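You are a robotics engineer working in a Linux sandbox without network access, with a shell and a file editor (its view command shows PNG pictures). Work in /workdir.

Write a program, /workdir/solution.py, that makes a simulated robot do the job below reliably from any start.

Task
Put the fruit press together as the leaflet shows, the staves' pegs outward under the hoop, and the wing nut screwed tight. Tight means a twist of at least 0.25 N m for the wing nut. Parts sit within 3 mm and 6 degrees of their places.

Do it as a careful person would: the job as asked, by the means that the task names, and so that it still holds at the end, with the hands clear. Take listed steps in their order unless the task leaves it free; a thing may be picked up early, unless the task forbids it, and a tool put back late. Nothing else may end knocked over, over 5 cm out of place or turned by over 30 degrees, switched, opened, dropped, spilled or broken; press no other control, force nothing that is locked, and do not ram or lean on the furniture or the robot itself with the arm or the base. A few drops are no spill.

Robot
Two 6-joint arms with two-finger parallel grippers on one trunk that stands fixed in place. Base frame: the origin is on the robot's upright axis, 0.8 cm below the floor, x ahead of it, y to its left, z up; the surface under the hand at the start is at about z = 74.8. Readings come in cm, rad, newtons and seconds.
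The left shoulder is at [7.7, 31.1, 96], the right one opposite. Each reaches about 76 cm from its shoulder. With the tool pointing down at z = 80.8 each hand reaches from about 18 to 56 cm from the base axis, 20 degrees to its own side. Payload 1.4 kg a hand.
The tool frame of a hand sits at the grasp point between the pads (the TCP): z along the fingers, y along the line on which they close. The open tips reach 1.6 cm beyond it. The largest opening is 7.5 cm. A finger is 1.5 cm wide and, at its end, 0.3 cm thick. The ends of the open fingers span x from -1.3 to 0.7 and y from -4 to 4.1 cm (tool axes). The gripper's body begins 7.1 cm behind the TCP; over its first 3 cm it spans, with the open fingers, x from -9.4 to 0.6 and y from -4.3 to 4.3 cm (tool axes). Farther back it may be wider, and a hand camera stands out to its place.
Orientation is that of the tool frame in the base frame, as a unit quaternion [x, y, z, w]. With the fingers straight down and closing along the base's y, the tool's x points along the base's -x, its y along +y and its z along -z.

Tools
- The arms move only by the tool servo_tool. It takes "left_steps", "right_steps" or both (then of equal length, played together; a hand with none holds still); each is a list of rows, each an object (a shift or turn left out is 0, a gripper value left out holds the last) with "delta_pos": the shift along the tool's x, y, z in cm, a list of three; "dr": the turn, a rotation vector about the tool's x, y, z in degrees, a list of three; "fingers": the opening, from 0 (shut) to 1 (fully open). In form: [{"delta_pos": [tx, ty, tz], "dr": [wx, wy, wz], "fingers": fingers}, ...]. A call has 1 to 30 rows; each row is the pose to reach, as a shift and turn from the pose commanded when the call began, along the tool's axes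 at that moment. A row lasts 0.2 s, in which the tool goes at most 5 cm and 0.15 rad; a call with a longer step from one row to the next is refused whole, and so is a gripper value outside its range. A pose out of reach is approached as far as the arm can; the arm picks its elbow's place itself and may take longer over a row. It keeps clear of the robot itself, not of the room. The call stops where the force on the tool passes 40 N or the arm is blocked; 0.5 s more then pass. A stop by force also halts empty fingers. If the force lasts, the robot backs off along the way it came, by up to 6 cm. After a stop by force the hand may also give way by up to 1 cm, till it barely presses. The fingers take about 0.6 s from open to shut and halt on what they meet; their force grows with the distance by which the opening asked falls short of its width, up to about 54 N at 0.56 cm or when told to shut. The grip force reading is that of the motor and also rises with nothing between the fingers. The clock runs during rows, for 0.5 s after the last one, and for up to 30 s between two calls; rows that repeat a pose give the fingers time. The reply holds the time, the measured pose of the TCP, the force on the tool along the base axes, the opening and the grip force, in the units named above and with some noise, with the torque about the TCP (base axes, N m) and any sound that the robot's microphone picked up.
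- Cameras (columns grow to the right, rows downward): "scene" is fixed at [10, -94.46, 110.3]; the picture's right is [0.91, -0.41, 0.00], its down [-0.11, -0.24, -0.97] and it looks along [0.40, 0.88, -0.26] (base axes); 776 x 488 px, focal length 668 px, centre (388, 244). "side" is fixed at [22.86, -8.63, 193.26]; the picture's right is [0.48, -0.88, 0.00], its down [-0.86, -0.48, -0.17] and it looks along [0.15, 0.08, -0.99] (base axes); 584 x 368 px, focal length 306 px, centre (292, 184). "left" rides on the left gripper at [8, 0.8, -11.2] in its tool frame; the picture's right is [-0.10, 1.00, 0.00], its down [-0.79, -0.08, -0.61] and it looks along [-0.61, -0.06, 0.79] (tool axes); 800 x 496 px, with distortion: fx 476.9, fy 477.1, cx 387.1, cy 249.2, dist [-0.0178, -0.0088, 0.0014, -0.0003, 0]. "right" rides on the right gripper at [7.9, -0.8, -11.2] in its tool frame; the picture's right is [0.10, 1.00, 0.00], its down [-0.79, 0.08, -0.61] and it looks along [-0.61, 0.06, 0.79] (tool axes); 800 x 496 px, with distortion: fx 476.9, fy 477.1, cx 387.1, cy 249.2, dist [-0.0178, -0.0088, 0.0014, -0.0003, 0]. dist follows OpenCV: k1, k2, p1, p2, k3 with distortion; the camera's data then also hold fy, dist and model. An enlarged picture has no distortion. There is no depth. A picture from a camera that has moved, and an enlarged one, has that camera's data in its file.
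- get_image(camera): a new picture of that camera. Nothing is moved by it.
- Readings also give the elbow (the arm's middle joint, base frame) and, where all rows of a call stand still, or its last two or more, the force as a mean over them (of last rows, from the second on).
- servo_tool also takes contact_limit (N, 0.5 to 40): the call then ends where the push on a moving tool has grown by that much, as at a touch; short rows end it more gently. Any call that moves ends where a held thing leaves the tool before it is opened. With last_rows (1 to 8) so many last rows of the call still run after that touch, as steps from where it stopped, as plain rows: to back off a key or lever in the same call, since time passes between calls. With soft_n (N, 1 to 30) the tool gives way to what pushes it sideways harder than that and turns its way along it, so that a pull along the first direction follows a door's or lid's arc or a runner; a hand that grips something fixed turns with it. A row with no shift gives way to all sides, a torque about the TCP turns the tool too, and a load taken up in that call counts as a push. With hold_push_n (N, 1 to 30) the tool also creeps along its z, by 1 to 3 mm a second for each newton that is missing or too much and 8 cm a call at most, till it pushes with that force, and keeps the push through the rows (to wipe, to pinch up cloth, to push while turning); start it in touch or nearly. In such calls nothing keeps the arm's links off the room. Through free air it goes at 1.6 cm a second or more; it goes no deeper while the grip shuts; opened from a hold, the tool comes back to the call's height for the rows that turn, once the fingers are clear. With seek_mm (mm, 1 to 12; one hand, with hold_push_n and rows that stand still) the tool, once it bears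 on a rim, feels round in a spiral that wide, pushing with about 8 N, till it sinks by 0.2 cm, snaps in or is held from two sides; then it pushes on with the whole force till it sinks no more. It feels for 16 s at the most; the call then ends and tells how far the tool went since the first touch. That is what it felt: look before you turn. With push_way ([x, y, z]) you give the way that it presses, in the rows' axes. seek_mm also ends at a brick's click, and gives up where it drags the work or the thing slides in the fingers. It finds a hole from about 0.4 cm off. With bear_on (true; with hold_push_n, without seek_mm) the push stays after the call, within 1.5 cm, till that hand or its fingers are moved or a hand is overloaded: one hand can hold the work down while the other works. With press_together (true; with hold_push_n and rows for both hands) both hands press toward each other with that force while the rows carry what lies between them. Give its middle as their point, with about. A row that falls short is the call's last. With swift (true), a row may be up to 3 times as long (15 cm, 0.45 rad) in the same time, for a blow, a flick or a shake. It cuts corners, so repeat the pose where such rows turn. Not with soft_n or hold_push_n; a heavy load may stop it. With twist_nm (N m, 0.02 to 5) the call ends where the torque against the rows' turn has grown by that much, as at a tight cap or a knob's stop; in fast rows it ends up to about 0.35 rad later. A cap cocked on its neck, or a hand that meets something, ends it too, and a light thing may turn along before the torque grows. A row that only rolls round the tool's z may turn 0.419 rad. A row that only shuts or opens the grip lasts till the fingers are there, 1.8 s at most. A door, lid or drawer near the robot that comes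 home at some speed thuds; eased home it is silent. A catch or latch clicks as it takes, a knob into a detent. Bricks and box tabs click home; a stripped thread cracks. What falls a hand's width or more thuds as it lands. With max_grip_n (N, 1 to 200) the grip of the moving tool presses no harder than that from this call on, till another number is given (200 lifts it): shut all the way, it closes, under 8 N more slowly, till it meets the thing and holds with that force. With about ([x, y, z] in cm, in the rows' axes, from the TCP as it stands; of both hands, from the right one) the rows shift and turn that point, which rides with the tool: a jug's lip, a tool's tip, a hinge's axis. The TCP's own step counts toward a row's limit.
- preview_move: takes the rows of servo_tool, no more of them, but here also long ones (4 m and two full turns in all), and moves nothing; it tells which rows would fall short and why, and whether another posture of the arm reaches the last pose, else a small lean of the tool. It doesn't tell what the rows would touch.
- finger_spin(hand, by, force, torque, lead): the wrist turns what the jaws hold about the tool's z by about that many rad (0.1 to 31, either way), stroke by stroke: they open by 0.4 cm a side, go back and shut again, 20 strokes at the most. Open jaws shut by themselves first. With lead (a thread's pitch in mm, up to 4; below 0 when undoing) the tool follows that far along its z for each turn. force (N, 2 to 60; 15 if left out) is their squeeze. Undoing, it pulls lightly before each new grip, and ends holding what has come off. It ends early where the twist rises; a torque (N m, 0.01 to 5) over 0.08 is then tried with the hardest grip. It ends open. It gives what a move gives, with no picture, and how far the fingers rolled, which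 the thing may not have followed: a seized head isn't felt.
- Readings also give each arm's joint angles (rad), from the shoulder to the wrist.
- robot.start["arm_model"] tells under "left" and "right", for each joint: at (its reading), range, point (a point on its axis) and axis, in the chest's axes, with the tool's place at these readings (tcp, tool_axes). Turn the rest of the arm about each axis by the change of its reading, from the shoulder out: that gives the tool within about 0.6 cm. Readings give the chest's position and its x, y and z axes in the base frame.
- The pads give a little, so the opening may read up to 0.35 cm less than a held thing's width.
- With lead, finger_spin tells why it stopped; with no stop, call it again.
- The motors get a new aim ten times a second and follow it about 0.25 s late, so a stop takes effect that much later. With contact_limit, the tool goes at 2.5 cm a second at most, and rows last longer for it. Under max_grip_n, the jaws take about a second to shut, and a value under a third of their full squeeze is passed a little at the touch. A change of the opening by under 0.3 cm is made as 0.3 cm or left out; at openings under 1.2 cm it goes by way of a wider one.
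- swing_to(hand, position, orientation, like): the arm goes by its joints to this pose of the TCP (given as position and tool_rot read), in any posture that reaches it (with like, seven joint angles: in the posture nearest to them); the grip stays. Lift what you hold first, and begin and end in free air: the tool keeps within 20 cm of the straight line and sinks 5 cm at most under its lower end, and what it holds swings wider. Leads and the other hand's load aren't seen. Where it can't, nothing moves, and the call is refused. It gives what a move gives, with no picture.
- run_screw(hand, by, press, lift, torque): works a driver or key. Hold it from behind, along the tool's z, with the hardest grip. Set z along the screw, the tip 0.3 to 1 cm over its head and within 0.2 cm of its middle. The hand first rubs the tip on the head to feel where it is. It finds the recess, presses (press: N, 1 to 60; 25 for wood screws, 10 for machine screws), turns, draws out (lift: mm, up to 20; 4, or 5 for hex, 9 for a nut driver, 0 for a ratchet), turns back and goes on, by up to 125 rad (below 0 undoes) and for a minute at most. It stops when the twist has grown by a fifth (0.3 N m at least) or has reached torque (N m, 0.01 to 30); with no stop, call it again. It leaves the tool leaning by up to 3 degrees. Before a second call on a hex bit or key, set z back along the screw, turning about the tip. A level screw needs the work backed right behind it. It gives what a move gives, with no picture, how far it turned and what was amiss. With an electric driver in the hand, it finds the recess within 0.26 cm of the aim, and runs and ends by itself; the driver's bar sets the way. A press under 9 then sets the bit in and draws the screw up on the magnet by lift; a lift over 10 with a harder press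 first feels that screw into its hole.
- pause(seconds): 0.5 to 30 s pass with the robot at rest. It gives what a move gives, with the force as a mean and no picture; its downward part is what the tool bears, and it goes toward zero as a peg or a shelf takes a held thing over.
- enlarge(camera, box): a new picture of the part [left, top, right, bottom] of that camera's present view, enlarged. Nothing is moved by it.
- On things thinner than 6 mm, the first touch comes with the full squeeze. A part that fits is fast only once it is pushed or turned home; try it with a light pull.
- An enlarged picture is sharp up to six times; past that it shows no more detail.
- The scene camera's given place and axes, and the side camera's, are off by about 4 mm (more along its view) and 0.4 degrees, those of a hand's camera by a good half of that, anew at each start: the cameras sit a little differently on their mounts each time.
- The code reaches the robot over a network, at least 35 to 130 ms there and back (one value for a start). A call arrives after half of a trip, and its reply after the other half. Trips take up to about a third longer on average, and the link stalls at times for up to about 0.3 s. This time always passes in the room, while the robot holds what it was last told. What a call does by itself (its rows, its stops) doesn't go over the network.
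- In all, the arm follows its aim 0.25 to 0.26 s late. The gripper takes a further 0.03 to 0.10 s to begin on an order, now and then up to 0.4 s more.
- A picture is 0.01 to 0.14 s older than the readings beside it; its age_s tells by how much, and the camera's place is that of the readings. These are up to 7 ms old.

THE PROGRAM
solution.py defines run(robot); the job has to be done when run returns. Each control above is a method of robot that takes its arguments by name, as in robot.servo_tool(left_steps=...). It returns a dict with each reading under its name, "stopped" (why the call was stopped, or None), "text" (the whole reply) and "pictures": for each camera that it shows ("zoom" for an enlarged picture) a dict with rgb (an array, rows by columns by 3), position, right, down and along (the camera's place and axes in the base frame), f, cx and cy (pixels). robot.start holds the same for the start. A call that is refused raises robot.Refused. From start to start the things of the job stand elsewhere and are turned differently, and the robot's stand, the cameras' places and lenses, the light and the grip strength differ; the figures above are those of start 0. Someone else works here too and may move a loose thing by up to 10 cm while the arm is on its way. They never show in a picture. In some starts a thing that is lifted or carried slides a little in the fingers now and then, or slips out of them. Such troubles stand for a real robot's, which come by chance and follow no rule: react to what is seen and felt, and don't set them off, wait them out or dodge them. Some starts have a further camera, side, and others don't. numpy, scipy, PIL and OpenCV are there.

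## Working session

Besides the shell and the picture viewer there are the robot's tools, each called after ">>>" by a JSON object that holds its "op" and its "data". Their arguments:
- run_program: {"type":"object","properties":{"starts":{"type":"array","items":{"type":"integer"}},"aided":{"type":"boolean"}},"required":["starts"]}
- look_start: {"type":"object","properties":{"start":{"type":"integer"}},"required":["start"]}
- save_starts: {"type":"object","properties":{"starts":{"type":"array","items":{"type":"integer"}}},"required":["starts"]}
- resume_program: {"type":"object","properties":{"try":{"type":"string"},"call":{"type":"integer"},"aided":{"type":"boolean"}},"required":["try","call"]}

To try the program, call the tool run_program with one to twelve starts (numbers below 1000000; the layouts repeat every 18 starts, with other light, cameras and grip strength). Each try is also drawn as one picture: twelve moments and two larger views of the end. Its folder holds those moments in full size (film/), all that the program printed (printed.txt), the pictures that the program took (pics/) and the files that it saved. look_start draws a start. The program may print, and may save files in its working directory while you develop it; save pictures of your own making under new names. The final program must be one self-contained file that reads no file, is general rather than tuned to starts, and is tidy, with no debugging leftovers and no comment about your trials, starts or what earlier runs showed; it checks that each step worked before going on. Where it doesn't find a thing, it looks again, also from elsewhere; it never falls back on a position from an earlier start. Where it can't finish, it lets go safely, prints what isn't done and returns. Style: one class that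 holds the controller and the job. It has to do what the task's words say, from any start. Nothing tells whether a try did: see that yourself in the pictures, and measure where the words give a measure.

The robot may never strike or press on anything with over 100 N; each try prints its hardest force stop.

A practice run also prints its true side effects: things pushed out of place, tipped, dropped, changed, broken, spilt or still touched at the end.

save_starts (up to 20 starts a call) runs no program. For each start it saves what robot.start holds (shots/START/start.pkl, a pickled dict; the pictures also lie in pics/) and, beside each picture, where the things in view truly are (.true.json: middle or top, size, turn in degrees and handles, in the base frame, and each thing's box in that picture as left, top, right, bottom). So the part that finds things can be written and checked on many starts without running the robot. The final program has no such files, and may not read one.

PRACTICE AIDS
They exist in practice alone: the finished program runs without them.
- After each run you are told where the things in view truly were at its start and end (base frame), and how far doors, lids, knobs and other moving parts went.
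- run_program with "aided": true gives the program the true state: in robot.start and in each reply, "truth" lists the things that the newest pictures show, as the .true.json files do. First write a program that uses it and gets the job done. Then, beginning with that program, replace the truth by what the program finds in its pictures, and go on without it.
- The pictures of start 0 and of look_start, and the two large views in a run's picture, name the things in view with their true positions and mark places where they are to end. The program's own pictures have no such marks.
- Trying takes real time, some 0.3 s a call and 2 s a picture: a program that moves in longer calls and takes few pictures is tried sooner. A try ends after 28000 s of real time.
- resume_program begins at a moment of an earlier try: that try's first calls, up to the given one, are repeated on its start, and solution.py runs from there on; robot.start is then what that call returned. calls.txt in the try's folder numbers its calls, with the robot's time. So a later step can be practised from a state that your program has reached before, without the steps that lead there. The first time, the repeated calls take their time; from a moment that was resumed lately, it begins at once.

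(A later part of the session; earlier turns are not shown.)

```bash
cd /workdir && ls && wc -l src/* && grep -n "on_level" src/* && grep -n '\\$' src/*
```

```text
build
exp
lg
old
pics
py
res
runs
shots
solution.py
src
start0
tmp
tools
virt_all
virt_rand
   116 src/a_head.py
    95 src/b_mesh.py
   168 src/c_parts.py
   373 src/d_vision.py
   340 src/e_arm.py
   224 src/f_state.py
   201 src/g_motion.py
   268 src/h_find.py
   110 src/i_plan.py
   342 src/j_hands.py
   332 src/k_job.py
     3 src/z_run.py
  2572 total
src/d_vision.py:79:def on_level(view, pixels, height):
src/d_vision.py:307:        scores = volume[cell_of(seeds[:, None] + inner)].mean(1) \
src/e_arm.py:39:    moves = np.eye(4) + np.sin(angles) * chain.twists \
src/e_arm.py:86:    return along + np.cos(angles)[..., None] * (vectors - along) \
src/j_hands.py:270:                if self.openings(arm, thing, site, grips.tools, arm.gap, obstacles)[1] > 0 \
src/k_job.py:263:            if apart(arm.pose, first)[1] > 0.2 or slack(arm.chain, command[None]) < 0.01 \
```

```bash
cd /workdir && cat src/a_head.py src/b_mesh.py src/c_parts.py
```

```text
"""Assembles the fruit press as its leaflet shows.

Lengths are in cm and angles in rad. Poses are 4 x 4 matrices in the base frame, lifted so that
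the table top is at z = 0. The parts are known by their shapes, whose edges are fitted to the
pictures; one Kalman filter keeps track of the parts, the cameras and the errors of the arms.
"""
import itertools
from types import SimpleNamespace

import cv2
import numpy as np
from scipy import ndimage
from scipy.spatial import ConvexHull
from scipy.spatial.transform import Rotation

X, Y, UP = np.eye(3)
DEG = np.pi / 180


# ---------------------------------------------------------------- poses

def length(vectors):
    return np.sqrt(np.einsum("...i,...i", vectors, vectors))


def unit(vectors):
    vectors = np.asarray(vectors, float)
    return vectors / (length(vectors)[..., None] + 1e-12)


def crossing(vector):
    """The matrix that takes the cross product with a vector."""
    x, y, z = vector
    return np.array([[0, -z, y], [z, 0, -x], [-y, x, 0]])


def rot(vector):
    return cv2.Rodrigues(np.array(vector, float))[0]


def rotvec(matrix):
    return Rotation.from_matrix(matrix).as_rotvec()


def pose(position=(0, 0, 0), rotation=np.eye(3)):
    result = np.eye(4)
    result[:3, :3], result[:3, 3] = rotation, position
    return result


def turn(angle, axis=UP):
    return pose(rotation=rot(np.multiply(axis, angle)))


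def facing(position, z, y):
    """The pose with this z axis whose y axis is nearest to y."""
    x = unit(np.cross(y, z))
    return pose(position, np.c_[x, np.cross(unit(z), x), unit(z)])


def inverse(frame):
    return np.linalg.inv(frame)


def apply(frame, points):
    return np.asarray(points, float) @ frame[:3, :3].T + frame[:3, 3]


def raised(frame, height):
    return pose(UP * height) @ frame


def nudged(frame, step):
    """The frame shifted by step[:3] and turned about its own origin by step[3:]."""
    return pose(frame[:3, 3] + step[:3], rot(step[3:]) @ frame[:3, :3])


def difference(frame, origin):
    """The step that nudges origin onto frame."""
    return np.r_[frame[:3, 3] - origin[:3, 3], rotvec(frame[:3, :3] @ origin[:3, :3].T)]


def lever(offset):
    """Turns the step of a frame into that of a point which rides on it at this offset."""
    result = np.eye(6)
    result[:3, 3:] = -crossing(offset)
    return result


def apart(first, second):
    """Distance and angle between poses."""
    cosine = ((first[..., :3, :3] * second[..., :3, :3]).sum((-1, -2)) - 1) / 2
    return length(first[..., :3, 3] - second[..., :3, 3]), np.arccos(np.clip(cosine, -1, 1))


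def heading(vector):
    return np.arctan2(vector[1], vector[0])


def circle(count):
    return np.arange(count) * 2 * np.pi / count


def level(angle):
    return np.array([np.cos(angle), np.sin(angle), 0])


def spread_out(points, gap):
    """Indices of some of the points, such that none is farther than gap from a chosen one."""
    chosen, distances = [], np.full(len(points), np.inf)
    while distances.max() > gap:
        chosen.append(distances.argmax())
        distances = np.minimum(distances, length(points - points[chosen[-1]]))
    return np.array(chosen)


# ---------------------------------------------------------------- shapes

TABLE, RED, STEEL, MIRROR, BAND, PEG, OAK, BEECH, DARKWOOD, BLACK, PAPER, GLOSS = range(12)


def loft(rings, stuff, closed=False, top=None):
    """A solid through a row of outlines: its corners, faces and the faces' materials."""
    rings = np.asarray(rings, float)
    count, size = rings.shape[:2]
    index = np.arange(count * size).reshape(count, size)
    faces = [[index[i, j], index[i, (j + 1) % size],
              index[(i + 1) % count, (j + 1) % size], index[(i + 1) % count, j]]
             for i in range(count if closed else count - 1) for j in range(size)]
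    if not closed:
        faces += [list(index[0, ::-1]), list(index[-1])]
    corners = rings.reshape(-1, 3)
    if sum(area_vector(corners[face]) @ corners[face[0]] for face in faces) < 0:
        faces = [face[::-1] for face in faces]
    stuffs = [stuff] * (len(faces) - 1) + [stuff if top is None else top]
    return corners, faces, stuffs


def area_vector(outline):
    return np.cross(outline, np.roll(outline, -1, axis=0)).sum(0) / 2


def prism(outline, low, high, stuff, top=None):
    return loft([[(x, y, z) for x, y in outline] for z in (low, high)], stuff, top=top)


def box(xs, ys, zs, stuff, top=None):
    outline = [(xs[0], ys[0]), (xs[1], ys[0]), (xs[1], ys[1]), (xs[0], ys[1])]
    return prism(outline, *zs, stuff, top)


def lathe(profile, sides, stuff, hollow=False):
    angles = np.arange(sides) * 2 * np.pi / sides
    return loft([[(r * np.cos(a), r * np.sin(a), z) for a in angles] for r, z in profile],
                stuff, closed=hollow)


def placed(frame, solid):
    return (apply(frame, solid[0]),) + solid[1:]


def make_shape(solids, spacing=0.25):
    """Joins solids into a mesh, with points along its edges for the fitting."""
    corners, faces, stuffs = [], [], []
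    for points, polygons, materials in solids:
        faces += [np.array(polygon) + len(corners) for polygon in polygons]
        corners += list(points)
        stuffs += materials
    corners = np.array(corners)
    normals = unit([area_vector(corners[face]) for face in faces])
    sides = {}
    for k, face in enumerate(faces):
        for a, b in zip(face, np.roll(face, -1)):
            sides.setdefault((min(a, b), max(a, b)), []).append(k)
    ends, sides = corners[np.array(list(sides))], np.array(list(sides.values()))
    spans = ends[:, 1] - ends[:, 0]
    counts = np.round(np.linalg.norm(spans, axis=1) / spacing).astype(int)
    edge = np.repeat(np.arange(len(ends)), counts)
    along = np.concatenate([(np.arange(n) + 0.5) / max(n, 1) for n in counts])
    return SimpleNamespace(
        corners=corners, faces=faces, normals=normals, stuffs=np.array(stuffs),
        anchors=corners[[face[0] for face in faces]],
        points=ends[edge, 0] + along[:, None] * spans[edge],
        ends=ends, edge=edge, along=along,  # DEV
        ways=unit(spans)[edge], sides=normals[sides[edge]])


def block(xs, ys, zs, rounding=0, wall=np.inf):
    """An obstacle: a box whose upright edges may be rounded and which may be hollow."""
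    spans = np.array([xs, ys, zs], float)
    return np.r_[spans.mean(1), np.ptp(spans, axis=1) / 2, rounding, wall]


def column(radius, zs, wall=np.inf):
    return block((-radius, radius), (-radius, radius), zs, radius, wall)


def distance_to(blocks, points):
    """Signed distance from points to the nearest of some obstacles."""
    nearest = np.inf
    for *box_, rounding, wall in blocks:
        x, y, z = np.moveaxis(np.abs(points - box_[:3]) - box_[3:] + (rounding, rounding, 0), -1, 0)
        flat = corner_distance(x, y) - rounding
        nearest = np.minimum(nearest, corner_distance(np.maximum(flat, -flat - wall), z))
    return nearest


def corner_distance(a, b):
    return np.where((a > 0) & (b > 0), np.sqrt(a * a + b * b), np.maximum(a, b))


# ---------------------------------------------------------------- the things on the table

def both(size):
    return -size, size


def rectangle(x, y, z):
    return [(x, y, z), (-x, y, z), (-x, -y, z), (x, -y, z)]


def rest_poses(shape, twins):
    """The ways in which a shape can lie on the table, upright first; its origin is its middle."""
    planes, rests = ConvexHull(shape.corners).equations, []
    for plane in sorted(planes, key=lambda plane: (plane[2] > -0.9999, -plane[3])):
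        up, height = -plane[:3], -plane[3]
        rest = raised(inverse(facing((0, 0, 0), up, Y if abs(up[1]) < 0.7 else X)), height)
        sole = apply(inverse(rest), [(0.08 * height + 0.05) * level(angle) for angle in circle(8)])
        steady = (sole @ planes[:, :3].T + planes[:, 3]).max() < 1e-6
        if steady and all(old[2, :3] @ twin[:3, :3] @ up < 0.97 for old in rests for twin in twins):
            rests.append(rest)
    return rests


def grips_for(pinches, twins):
    """All ways to hold a part: the tool's pose in its axes, the jaws' gap and a cost."""
    jaws = {}
    for (point, axis, gap, cost), twin, sign in itertools.product(pinches, twins, (-1, 1)):
        frame = twin @ facing(point, X if axis is UP else -UP, sign * axis)
        jaws[tuple(frame[:3, 1::2].round(3).flat)] = frame, gap, cost
    slants = [turn(angle, Y) @ pose(-PAD) for angle in circle(36)]
    tools = np.array([frame @ slant for frame, _, _ in jaws.values() for slant in slants])
    gaps, costs = (np.repeat([jaw[k] for jaw in jaws.values()], len(slants)) for k in (1, 2))
    return SimpleNamespace(tools=tools, gaps=gaps, costs=costs)


def make_kind(name, stuff, solids, blocks, pinches=(), twins=(), mass=0.0, spacing=0.25, tilts=()):
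    """A kind of thing.

    A pinch is a point, the way that the jaws close, their gap and a cost. Twins are the turns that
    leave it the same. From the tilts (degrees and axis), it tips back upright by itself.
    """
    shape, twins = make_shape(solids, spacing), np.array([np.eye(4), *twins])
    tilts = [turn(sign * angle * DEG, axis) for angle, axis in tilts for sign in (-1, 1)]
    some = spread_out(shape.points, 3 * spacing)
    return SimpleNamespace(
        name=name, stuff=stuff, shape=shape, blocks=blocks, twins=twins, mass=mass, riders=(),
        grips=grips_for(pinches, twins[:4]),
        leanings=[raised(tilt, -apply(tilt, shape.corners)[:, 2].min()) for tilt in tilts],
        rests=rest_poses(shape, twins) if mass else [np.eye(4)], size=length(shape.corners).max(),
        outline=shape.points[some], outward=unit(shape.sides[some].sum(1)))


PAD = np.array([-0.35, 0, 0.75])
FLIPS = [turn(np.pi, axis) for axis in (X, Y, UP)]
FLOOR, SLOT_TOP, SPINDLE_TOP, PITCH = 3.0, 4.4, 15.0, 0.175
PLATE_MIDDLE = np.array([0, 2.3, 0.95])


def pan_kind():
    solids = [lathe([(9.36, 2.52), (9.6, 4.16), (9.22, 4.16), (9.1, FLOOR)], 64, RED),
              lathe([(0.6, FLOOR), (0.6, 14.82), (0.48, 14.94)], 16, STEEL),
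              box(both(4.56), both(0.1), (FLOOR, 3.94), RED),
              box(both(1.65), (-12.15, -9.3), (2.52, 2.88), RED)]
    solids += [box((k * 1.36, k * 1.65), (-12.15, -9.3), (2.88, 3.91), RED) for k in (-1, 1)]
    corner = [(4.98, 1.92), (6.69, 1.92), (6.69, 2.77), (6.09, 3.37), (4.88, 2.16)]
    socket = [box(xs, both(1.92), (FLOOR, 4.35), MIRROR, STEEL)
              for xs in ((4.98, 5.31), (6.36, 6.69))]
    socket.append(prism(corner, FLOOR, 4.35, MIRROR, STEEL))
    solids += [placed(turn(angle), solid) for angle in circle(8) for solid in socket]
    blocks = [column(9.6, (0, FLOOR)), column(9.6, (0, 4.2), 0.4), column(7, (0, SLOT_TOP), 2),
              column(0.6, (0, SPINDLE_TOP)), block(both(1.65), (-12.2, -9.4), (2.5, 4))]
    pinches = [(5.5 * UP, level(angle), 1.2, 0) for angle in circle(24)[:12]]
    return make_kind("pan", RED, solids, blocks, pinches, spacing=0.4)


def plate_kind():
    outline = [4.87 * level(angle)[:2] for angle in np.linspace(0.051, np.pi - 0.051, 25)]
    outline += [(-0.74, 0.25), (-0.74, 0.73), (0.74, 0.73), (0.74, 0.25)]
    handle = both(0.67), (1.36, 4.24), (1.37, 3.54)
    solids = [prism(outline, 0.03, 1.37, DARKWOOD), box(*handle, DARKWOOD)]
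    blocks = [block(both(x), (0.25, y), (0, 1.4)) for x, y in ((4.8, 2.2), (4, 3.7), (2.6, 4.8))]
    blocks = np.array(blocks + [block(*handle)]) - np.r_[PLATE_MIDDLE, np.zeros(5)]
    pinches = [((0, 0.7, 2), X, 1.4, 0), ((0, 1.4, 2), X, 1.4, 0.3), ((0, 0.5, 2), Y, 2.9, 1)]
    pinches += [((0, 1.4, 2.4), X, 1.4, 6)] + [((x, 0.2, -0.2), Y, 4.5, 6) for x in both(1.5)]
    return make_kind("half plate", DARKWOOD, [placed(pose(-PLATE_MIDDLE), s) for s in solids],
                     blocks, pinches, mass=0.04, tilts=[(40, X), (50, Y)])


def beech_kind():
    pinches = [((0, 2.3, 1.3), X, 2.2, 0), ((0, 0, 1.3), X, 2.2, 0), ((0, 0, 1.1), Y, 7, 4),
               ((0.3, 0, 0), UP, 4, 0), ((0.3, 2.3, 0), UP, 4, 0.5)]
    return make_kind("beech block", BEECH, [box(both(1.07), both(3.46), both(1.94), BEECH)],
                     [block(both(1.1), both(3.5), both(2))], pinches, FLIPS, 0.045)


def drilled_kind():
    half = [0.68 * level(angle)[:2] for angle in np.linspace(np.pi / 2, -np.pi / 2, 11)]
    half += [(0, -1.68), (3.97, -1.68), (3.97, 1.68), (0, 1.68)]
    solids = [placed(turn(angle), prism(half, -1.75, 1.75, BEECH)) for angle in circle(2)]
    pinches = [((0, 0, 0.6), Y, 3.4, 0), ((2.8, 0, 0.6), Y, 3.4, 1), ((1.8, 0.5, 0), UP, 3.6, 0)]
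    return make_kind("drilled block", BEECH, solids, [block(both(4), both(1.7), both(1.8))],
                     pinches, FLIPS, 0.065)


def stave_kind():
    solids = [loft([rectangle(1.89, 0.5, -4.96), rectangle(1.89, 0.5, 4.37),
                    rectangle(1.65, 0.29, 4.92)], OAK),
              placed(pose((0, 0, 1.73), rot(X * np.pi / 2)),
                     lathe([(0.33, 0.5), (0.33, 1.32)], 12, PEG))]
    blocks = [block(both(1.9), both(0.5), both(5)), block(both(0.33), (-1.35, 0), (1.4, 2.1))]
    pinches = [((0, 0, 3.5), Y, 1, 0), ((0, 0, 3.5), X, 3.8, 1.5), ((0, 0, 0), X, 3.8, 1.5)]
    pinches += [((0, y, 1), X, 3.8, 2) for y in both(0.7)]
    return make_kind("stave", OAK, solids, blocks, pinches, mass=0.03)


def hoop_kind():
    lugs = [((k * 6.9, k * 9.57), both(0.68), both(0.76)) for k in (-1, 1)]
    solids = [lathe([(6.68, -0.78), (7.04, -0.78), (7.04, 0.78), (6.68, 0.78)], 64, BAND, True)]
    solids += [box(*lug, BAND, STEEL) for lug in lugs]
    blocks = [column(7.04, both(0.8), 0.36)] + [block(*lug) for lug in lugs]
    pinches = [((8.4, 0, z), Y, 1.4, 2 * z) for z in (0.25, 0.6)]
    return make_kind("hoop", BAND, solids, blocks, pinches, FLIPS, 0.2, 0.35)


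def disc_kind():
    profile = [(0.64, -0.56), (2.69, -0.56), (2.69, 0.45), (2.59, 0.55), (0.64, 0.55)]
    twins = [turn(angle) @ flip for angle in circle(24) for flip in (np.eye(4), FLIPS[0])]
    return make_kind("disc", BLACK, [lathe(profile, 36, BLACK, True)], [column(2.7, both(0.6))],
                     [((0, 0, z), Y, 5.4, z) for z in (0.45, 0.75)], twins[1:], 0.19, 0.2)


def nut_kind():
    wing = loft([[(x, -y, low), (x, y, low), (x, y, low + 1.5), (x, -y, low + 1.5)]
                 for x, y, low in ((1.2, 0.59, -0.9), (4.37, 0.43, -0.11))], GLOSS)
    profile = [(0.63, -1.47), (1.41, -1.47), (1.41, 0.7), (1.3, 0.86), (0.63, 0.86)]
    hub = lathe(profile, 24, GLOSS, True)
    blocks = [column(1.4, (-1.5, 0.9)), block(both(4.4), both(0.55), (-0.9, 1.4))]
    pinches = [(-0.1 * UP, level(flat * DEG), 2.8, cost)
               for flat, cost in ((67.5, 0), (112.5, 0.8))]
    pinches.append(((0, 0.8, -0.3), UP, 2.3, 2))
    return make_kind("wing nut", RED, [hub, wing, placed(FLIPS[2], wing)], blocks,
                     pinches, FLIPS[2:], 0.12, 0.2, [(30, X)])


def rack_kind():
    ys, zs = [-5.49, -4.09, -2.91, 2.91, 4.09, 5.49], (0, 1.32)
    xs = [-13] + [6.2 * k + x for k in (-1.5, -0.5, 0.5, 1.5) for x in both(1.98)] + [13]
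    solids = [box(both(13), ys[i:i + 2], zs, BEECH) for i in (0, 2, 4)]
    solids += [box(xs[j:j + 2], ys[i:i + 2], zs, BEECH) for i in (1, 3) for j in range(0, 10, 2)]
    solids.append(box(both(12), both(4.5), (0, 0.4), BEECH))
    return make_kind("rack", BEECH, solids, [block(both(13), both(5.5), (0, 1.4))], spacing=0.6)


def leaflet_kind():
    """The leaflet's board, with its origin in the middle of its lower edge."""
    board = both(21), (0, 30), (-0.4, 0)
    stand = block(*board[:2], (-20, 0))
    kind = make_kind("leaflet", PAPER, [box(*board, PAPER)], [stand], spacing=1)
    kind.rests = [raised(turn(60 * DEG, X), 0.4)]
    return kind


PAN, PLATE, BLOCK, DRILLED = pan_kind(), plate_kind(), beech_kind(), drilled_kind()
STAVE, HOOP, DISC, NUT = stave_kind(), hoop_kind(), disc_kind(), nut_kind()
RACK, LEAFLET = rack_kind(), leaflet_kind()
ON_THE_TABLE = [PAN, RACK, LEAFLET, DRILLED, HOOP, DISC, NUT] + [PLATE, BLOCK] * 2 + [STAVE] * 8
```

```bash
cd /workdir && cat src/d_vision.py
```

```text
# ---------------------------------------------------------------- pictures

# Per material: brightness, redness and blueness against the table's (logarithms), and their spread.
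LOOKS = np.array([
    [[-0.20, 0.01, -0.01], [0.55, 0.05, 0.06]],
    [[-0.60, 1.18, 0.08], [0.55, 0.28, 0.08]],
    [[0.35, 0.26, 0.10], [0.55, 0.07, 0.08]],
    [[-0.70, 0.80, 0.11], [0.60, 0.40, 0.11]],
    [[-0.30, 0.18, 0.06], [0.70, 0.08, 0.08]],
    [[-0.85, 0.38, 0.02], [0.50, 0.20, 0.22]],
    [[-0.05, 0.54, -0.26], [0.60, 0.09, 0.11]],
    [[0.40, 0.41, -0.15], [0.65, 0.07, 0.08]],
    [[-0.35, 0.62, 0.02], [0.60, 0.12, 0.07]],
    [[-0.60, 0.25, 0.17], [0.55, 0.06, 0.08]],
    [[0.70, 0.28, 0.12], [0.60, 0.07, 0.08]],
    [[-0.45, 0.95, 0.08], [0.60, 0.45, 0.10]]], np.float32)
TONE_AXES = np.array([[1 / 3, 1, 0], [1 / 3, -1, -1], [1 / 3, 0, 1]], np.float32)
GUESSES = np.vstack([np.zeros(6), np.random.default_rng(0).normal(size=(700, 6))])


def tones(colours):
    colours = colours.astype(np.float32)
    return (np.log(colours + 14) - 0.3 * np.log(280 - colours)) @ TONE_AXES


def likeness(tone, stuff):
    """How well tones, taken against the table's, suit a material, from 0 to 1."""
    odd = (tone - LOOKS[stuff, 0]) / LOOKS[stuff, 1]
    return np.square(np.square(8 / (8 + np.einsum("...i,...i", odd, odd))))


def table_tone(image):
    """The tone of the green table top in a picture, or None where too little of it shows."""
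    tone = tones(image[::4, ::4]).reshape(-1, 3)
    green = -tone[:, 1] - 0.7 * tone[:, 2]
    chosen = (green > max(0.17, 0.6 * np.percentile(green, 97))) & (tone[:, 1] < 0)
    return np.median(tone[chosen], axis=0) if chosen.mean() > 0.04 else None


def camera_pose(picture):
    axes = np.array([picture[key] for key in ("right", "down", "along")], float).T
    return pose(picture["position"], Rotation.from_matrix(axes).as_matrix())


def make_view(picture):
    """A picture, a little smoothed and without distortion."""
    image = np.ascontiguousarray(picture["rgb"])
    f, centre = picture["f"], np.array([picture["cx"], picture["cy"]]) - 0.5
    if picture.get("dist") is not None:
        lens = np.array([[f, 0, centre[0]], [0, picture.get("fy", f), centre[1]], [0, 0, 1]])
        ideal = np.array([[f, 0, centre[0]], [0, f, centre[1]], [0, 0, 1]])
        maps = cv2.initUndistortRectifyMap(lens, np.array(picture["dist"], float), None, ideal,
                                           image.shape[1::-1], cv2.CV_32FC1)
        image = cv2.remap(image, *maps, cv2.INTER_CUBIC, borderMode=cv2.BORDER_REPLICATE)
    return SimpleNamespace(image=cv2.GaussianBlur(image, (0, 0), 0.7), f=f, centre=centre,
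                           size=np.array(image.shape[1::-1]))


def altered(thing, /, **changes):
    return SimpleNamespace(**{**vars(thing), **changes})


def project(view, points):
    """Pixels and depths of points."""
    local = (points - view.pose[:3, 3]) @ view.pose[:3, :3]
    return view.centre + view.f * local[..., :2] / np.maximum(local[..., 2:], 0.1), local[..., 2]


def inside(view, pixels, margin=0):
    return ((pixels >= margin) & (pixels <= view.size - 1 - margin)).all(-1)


def pick_pixels(image, pixels):
    columns = np.clip(np.rint(pixels[..., 0]), 0, image.shape[1] - 1).astype(int)
    rows = np.clip(np.rint(pixels[..., 1]), 0, image.shape[0] - 1).astype(int)
    return image[rows, columns]


def on_level(view, pixels, height):
    """Where the rays through pixels meet a level plane."""
    flat = (np.asarray(pixels, float) - view.centre) / view.f
    rays = np.concatenate([flat, np.ones_like(flat[..., :1])], -1) @ view.pose[:3, :3].T
    return view.pose[:3, 3] + rays * (height - view.pose[2, 3]) / np.minimum(rays[..., 2:], -1e-3)


def cropped(view, thing):
    """The part of a view, and of its drawing, around a thing."""
    pixels = project(view, apply(thing.pose, thing.kind.outline))[0]
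    low = np.clip(pixels.min(0) - 30, 0, view.size - 10).astype(int)
    high = np.clip(pixels.max(0) + 30, low + 10, view.size).astype(int)
    window, drawing = np.s_[low[1]:high[1], low[0]:high[0]], view.drawing
    return altered(view, image=view.image[window], centre=view.centre - low, size=high - low,
                   drawing=altered(drawing, nearness=drawing.nearness[window],
                                   face_at=drawing.face_at[window]))


def blank(view):
    return SimpleNamespace(nearness=np.full(view.size[::-1], 1e-3, np.float32),
                           face_at=np.zeros(view.size[::-1], np.int16),
                           owners=[0], stuffs=[TABLE], normals=[UP])


def render(view, things, under):
    """Adds things to a drawing, which has each pixel's nearness (1 / depth) and face."""
    nearness, face_at = under.nearness.copy(), under.face_at.copy()
    columns, rows = ((np.arange(n) - c).astype(np.float32) for n, c in zip(view.size, view.centre))
    owners, stuffs, normals = [under.owners], [under.stuffs], [under.normals]
    first = len(under.owners)
    for thing in things:
        shape = thing.kind.shape
        pixels, depths = project(view, apply(thing.pose, shape.corners))
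        if depths.max() < 1 or (pixels.max(0) < 0).any() or (pixels.min(0) > view.size).any():
            continue
        frame = inverse(view.pose) @ thing.pose
        outward = shape.normals @ frame[:3, :3].T
        offsets = (outward * apply(frame, shape.anchors)).sum(1)
        for k in np.flatnonzero(offsets < -1e-3):
            outline, depth = pixels[shape.faces[k]], depths[shape.faces[k]].tolist()
            left, top = np.maximum(outline.min(0), 0).astype(int)
            right, bottom = np.minimum(outline.max(0) + 2, view.size).astype(int)
            if left >= right or top >= bottom or min(depth) < 2:
                continue
            mask = np.zeros((bottom - top, right - left), np.uint8)
            cv2.fillPoly(mask, [np.rint((outline - (left, top)) * 16).astype(np.int32)], 1, shift=4)
            a, b, c = (outward[k] / offsets[k] / (view.f, view.f, 1)).tolist()
            plane = np.clip(a * columns[left:right] + c + b * rows[top:bottom, None],
                            1 / max(depth), 1 / min(depth))
            window = np.s_[top:bottom, left:right]
            front = mask.view(bool) & (plane > nearness[window])
            np.copyto(nearness[window], plane, where=front)
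            face_at[window][front] = first + k
        owners.append([id(thing)] * len(shape.faces))
        stuffs.append(shape.stuffs)
        normals.append(shape.normals @ thing.pose[:3, :3].T)
        first += len(shape.faces)
    return SimpleNamespace(nearness=nearness, face_at=face_at, owners=np.concatenate(owners),
                           stuffs=np.concatenate(stuffs), normals=np.concatenate(normals))


def visible_edges(view, drawing, thing):
    """The edge points of a thing that should show, with the materials on either side."""
    shape = thing.kind.shape
    eye = apply(inverse(thing.pose), view.pose[:3, 3])
    front = np.einsum("nij,nj->ni", shape.sides, eye - shape.points) > 0
    sharp = (shape.sides[:, 0] * shape.sides[:, 1]).sum(1) < 0.6
    chosen = np.flatnonzero((front[:, 0] != front[:, 1]) | (sharp & front.all(1)))
    points = shape.points[chosen]
    pixels, depths = project(view, apply(thing.pose, points))
    run = project(view, apply(thing.pose, points + 0.01 * shape.ways[chosen]))[0] - pixels
    across = unit(run[:, ::-1] * (1, -1))
    keep = inside(view, pixels, 4) & (depths > 2) & (length(run) * depths / view.f > 0.002)
    beside = pixels[:, None] + np.array([-1.6, 1.6, -4, 4])[:, None] * across[:, None]
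    faces = pick_pixels(drawing.face_at, beside)
    gaps = 1 / pick_pixels(drawing.nearness, beside) - depths[:, None]
    own = drawing.owners[faces] == id(thing)
    keep &= (gaps[:, :2].max(1) > -0.05 - 2 * depths / view.f) & own[:, :2].any(1)
    keep &= ~(~own & (gaps < -0.6)).any(1)
    stuffs, normals = drawing.stuffs[faces[:, :2]], drawing.normals[faces[:, :2]]
    keep &= (stuffs[:, 0] != stuffs[:, 1]) | ((normals[:, 0] * normals[:, 1]).sum(1) < 0.85)
    return SimpleNamespace(points=points[keep], across=across[keep], stuffs=stuffs[keep],
                           index=chosen[keep],  # DEV
                           own=own[keep, :2], share=keep.sum() / max(len(keep), 1))


def find_steps(view, edges, pixels, reach):
    """Across each edge point, within reach pixels: where the colour steps, and how aptly."""
    offsets = np.arange(-reach - 3, reach + 4)
    line = pixels[:, None] + offsets[:, None] * edges.across[:, None]
    along = (edges.across[:, ::-1] * (1, -1))[:, None]
    values = sum(cv2.remap(view.image, (line + k * along).astype(np.float32), None,
                           cv2.INTER_LINEAR, borderMode=cv2.BORDER_REPLICATE) / np.float32(3)
                 for k in (-1.5, 0, 1.5))
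    tone, slope = tones(values) - view.table, length(values[:, 2:] - values[:, :-2])
    before, here, after = slope[:, 1:-3], slope[:, 2:-2], slope[:, 3:-1]
    contrast = here / (length(values[:, 3:-3]) + 40)
    vague = 0.1 + 0.4 * np.clip(np.abs(tone[..., 0] + 0.05) / 0.6 - 1.1, 0, 1)
    suits = [np.maximum(likeness(tone[:, window], edges.stuffs[:, [side]]) ** 0.6,
                        vague[:, window] + 0.17 * ~edges.own[:, [side]])
             for side, window in enumerate((np.s_[1:-5], np.s_[5:-1]))]
    worth = contrast ** 2 / (contrast ** 2 + 0.08 ** 2) * np.minimum(suits[0] * suits[1] * 2, 1)
    shift = 0.5 * (after - before) / np.maximum(2 * here - before - after, 1e-3)
    return offsets[3:-3] + np.clip(shift, -0.5, 0.5), worth * ((here >= before) & (here > after))


def fit_edges(view, frame, edges, doubt):
    """Fits the edges of a thing at frame, whose place against the camera has covariance doubt.

    Gives the step that the thing should take, what the picture alone says of it (an information
    matrix and vector), and the share of the edges that were found.
    """
    points = apply(frame, edges.points)
    pixels, depths = project(view, points)
    inward = -((pixels - view.centre) * edges.across).sum(1)
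    push = (np.c_[view.f * edges.across, inward] / depths[:, None]) @ view.pose[:3, :3].T
    slopes = np.c_[push, np.cross(points - frame[:3, 3], push)]
    grain = max(1.0, 0.035 * view.f / depths.mean())
    unsure = np.percentile(np.sqrt(((slopes @ doubt) * slopes).sum(1)), 90)
    reach = int(min(2.5 * unsure + 3 * grain + 1, 60))
    places, worth = find_steps(view, edges, pixels, reach)
    root, trust, step = np.linalg.cholesky(doubt), inverse(doubt), np.zeros(6)
    some, scale = np.arange(0, len(points), len(points) // 200 + 1), 1.2
    while scale * unsure > 1.5 * grain:
        blur = max(grain, scale * unsure / 4)
        field = ndimage.gaussian_filter1d(worth[some], blur, axis=1, mode="constant") * 2.5 * blur
        field = np.pad(field / (field + 0.5), ((0, 0), (1, 1)))
        tries = step + scale * GUESSES @ root.T
        cells = np.clip(tries @ slopes[some].T + reach + 1.5, 0, 2 * reach + 2).astype(int)
        merit = field[np.arange(len(some)), cells].mean(1)
        merit = merit - 0.003 * ((tries @ trust) * tries).sum(1)
        step, scale = tries[merit.argmax()], scale * 0.6
    for blur in np.array([2, 1.5, 1.2, 1, 1]) * grain:
        belief = worth * np.exp(-0.5 * ((places - (slopes @ step)[:, None]) / blur) ** 2)
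        found = 1.25 * belief.max(1) / (belief.max(1) + 0.25)
        weighted = slopes.T * found / blur ** 2 / max(3, found.sum() / 80)
        information = weighted @ slopes
        pull = weighted @ places[np.arange(len(points)), belief.argmax(1)]
        step = np.linalg.solve(information + trust, pull)
    plain = np.where(edges.stuffs[:, 0] == edges.stuffs[:, 1], 0.25, 1)
    peg = (found - 0.4) @ (edges.own & (edges.stuffs == PEG)).any(1) / 20
    return SimpleNamespace(step=step, information=information, pull=pull, peg=peg,
                           found=found, miss=places[np.arange(len(points)), belief.argmax(1)], slopes=slopes,  # DEV
                           support=np.average(found, weights=plain),
                           weight=edges.share * plain.mean())


def in_sight(view, points):
    """The pixels of points, and which of them nothing in the view's drawing hides."""
    pixels, depths = project(view, points)
    shown = inside(view, pixels) & (depths > 3)
    shown[shown] = pick_pixels(view.drawing.nearness, pixels[shown]) * depths[shown] < 1
    return pixels, shown


def evidence(view, stuff):
    """At half size: how much a view speaks for a material, not the table or what is drawn."""
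    tone = tones(view.image[::2, ::2]) - view.table
    drawn = view.drawing.stuffs[view.drawing.face_at[::2, ::2]]
    suits, known = likeness(tone, stuff), np.maximum(likeness(tone, TABLE), likeness(tone, drawn))
    return (suits - known) / (suits + known + 0.05)


# ---------------------------------------------------------------- searching

CELL = 0.6
CORNER, CELLS = np.array([12, -72, 0.3]), np.array([132, 240, 26])
SPOTS = CORNER + CELL * np.moveaxis(np.indices((*CELLS[:2], 1)), 0, -1)[:, :, 0]
ANYHOW = [pose((0, 0, np.nan), matrix) for matrix in Rotation.random(1200, 0).as_matrix()]


def cell_of(points):
    cells = np.clip(np.rint((points - CORNER) / CELL), 0, CELLS - 1).astype(np.int32)
    return tuple(np.moveaxis(cells, -1, 0))


def table_top(views):
    """For each column of cells, how far it is inside the table's edges."""
    green = np.zeros(CELLS[:2], bool)
    for view in views:
        pixels, shown = in_sight(view, SPOTS)
        tone = tones(pick_pixels(view.image, pixels)) - view.table
        green |= shown & (likeness(tone, TABLE) > 0.4)
    patches = ndimage.label(ndimage.binary_opening(green, iterations=6))[0]
    areas = np.bincount(patches.ravel(), patches.ravel() > 0)
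    outline = cv2.convexHull(np.argwhere(areas[patches.T] > 0.05 * areas.max()))
    top = cv2.fillConvexPoly(np.zeros(green.shape, np.uint8), outline, 1)
    return CELL * (ndimage.distance_transform_edt(top) - ndimage.distance_transform_edt(1 - top))


def volume_of(stuff, views, region, top):
    """How much the views speak for a material in each cell over a region, up to a height."""
    points = CORNER + CELL * np.argwhere(region[..., None] & (np.arange(CELLS[2]) * CELL < top + 1))
    votes, counts = np.zeros((2, len(points)))
    for view in views:
        pixels, shown = in_sight(view, points)
        if not shown.any():
            continue
        slop = 0.15 * view.f / np.median(length(points[shown][::20] - view.pose[:3, 3]))
        picture = cv2.dilate(evidence(view, stuff), None, iterations=int(slop + 0.5))
        vote = pick_pixels(picture, pixels[shown] / 2)
        votes[shown] += np.minimum(vote, 2 * vote)
        counts += shown
        open_ = votes > -4.5
        points, votes, counts = points[open_], votes[open_], counts[open_]
    volume = np.full(CELLS, -1, np.float32)
    volume[cell_of(points)] = np.maximum(votes / (counts + 0.5), -1)
    return volume


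def guesses_for(kind, volume, stances, count):
    """The poses at which a kind suits a volume best. A stance at height nan may be at any."""
    some = spread_out(kind.outline, kind.size / 3.5 if kind.mass else 2)
    outline, outward, found = kind.outline[some], kind.outward[some], []
    good = np.argwhere(volume > max(volume.max() - 0.8, -0.5))
    good = CORNER + CELL * good[np.argsort(-volume[tuple(good.T)])]
    for stance in stances:
        inner, outer = ((outline + k * outward) @ stance[:3, :3].T for k in (-0.3, 1.4))
        seeds = good - inner[np.abs(inner[:, 2] - 1).argmin()]
        if np.isnan(stance[2, 3]):
            seeds = seeds[:600:2]
        else:
            seeds = seeds[np.abs(seeds[:, 2] - stance[2, 3]) <= CELL / 2][:3000]
            seeds[:, 2] = stance[2, 3]
            inner, outer = (points[np.abs(points[:, 2] + stance[2, 3] - 7) < 8]
                            for points in (inner, outer))
        scores = volume[cell_of(seeds[:, None] + inner[:8])].mean(1)
        seeds = seeds[np.argsort(-scores)[:60 + len(seeds) // 3]]
        scores = volume[cell_of(seeds[:, None] + inner)].mean(1) \
            - 0.6 * volume[cell_of(seeds[:, None] + outer)].mean(1)
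        for _ in range(min(count, len(seeds))):
            found.append((scores.max(), pose(seeds[scores.argmax()], stance[:3, :3])))
            scores[length(seeds - seeds[scores.argmax()]) < 1.5] = -9
    guesses = []
    for score, frame in sorted(found, key=lambda pair: -pair[0]):
        if score < 0.1 or len(guesses) == count:
            break
        distance, angle = apart(np.reshape(guesses, (-1, 1, 4, 4)), frame @ kind.twins)
        if (distance[:, 0] < 2).sum() < 3 and not ((distance < 2) & (angle < 0.6)).any():
            guesses.append(frame)
    return guesses


def best_views(thing, views, count):
    """The views that show most of a thing."""
    def worth(view):
        share = in_sight(view, apply(thing.pose, thing.kind.outline))[1].mean()
        return (share - 0.15) * min(view.f / apart(view.pose, thing.pose)[0], 12)
    return [view for view in sorted(views, key=worth)[:-count - 1:-1] if worth(view) > 0]


def try_out(kind, frame, views, spread):
    """Fits a guess to views. Its merit grows with all that the views confirm of it."""
    guess = SimpleNamespace(kind=kind, pose=frame, views=views, spread=spread)
    wobble = np.diag([0.2] * 3 + [0.005] * 3) ** 2
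    for scale in (1, 0.6, 0.3):
        doubt, results = spread @ spread.T * scale ** 2, [(0, 1e-3, 0)]
        for view in (cropped(view, guess) for view in views):
            riders = [altered(rider, pose=guess.pose @ rider.local) for rider in kind.riders]
            drawing = render(view, [guess] + riders, view.drawing)
            edges = visible_edges(view, drawing, guess)
            if len(edges.points) > 20:
                fit = fit_edges(view, guess.pose, edges, doubt + wobble)
                gain = doubt @ inverse(np.eye(6) + fit.information @ (doubt + wobble))
                guess.pose = nudged(guess.pose, gain @ fit.pull)
                doubt = doubt - gain @ fit.information @ doubt
                covered = drawing.owners[drawing.face_at[::2, ::2]] == id(guess)
                colour = evidence(view, kind.stuff)[covered].sum() / (covered.sum() + 1)
                results.append((fit.support + 0.3 * min(colour - 0.3, 0), fit.weight, fit.peg))
        supports, weights, pegs = np.transpose(results)
        guess.peg = pegs @ (supports > FOUND)
        guess.pegs = pegs[1:] * (supports[1:] > FOUND)  # DEV
        guess.support = np.average(supports, weights=weights)
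        guess.merit = (supports - 0.35) @ weights
        if guess.support < 0.5 - 0.2 * scale:
            break
    return guess


def try_around(kind, frame, views, spread):
    """The best of some fits that begin around a frame."""
    return max((try_out(kind, nudged(frame, spread @ step), views, 0.6 * spread)
                for step in GUESSES[:12]), key=lambda guess: guess.merit)


def overlaps(thing, other):
    """Tells whether a thing would lie in another one. The fixed things have hollows."""
    points = apply(inverse(other.pose) @ thing.pose, thing.kind.outline - 0.4 * thing.kind.outward)
    return (distance_to(other.kind.blocks, points) < 0).mean() > (0.02 if other.kind.mass else 0.3)


def turned_round(rests, size):
    return [turn(angle) @ rest for rest in rests for angle in circle(int(5 * min(size, 18)))]
```

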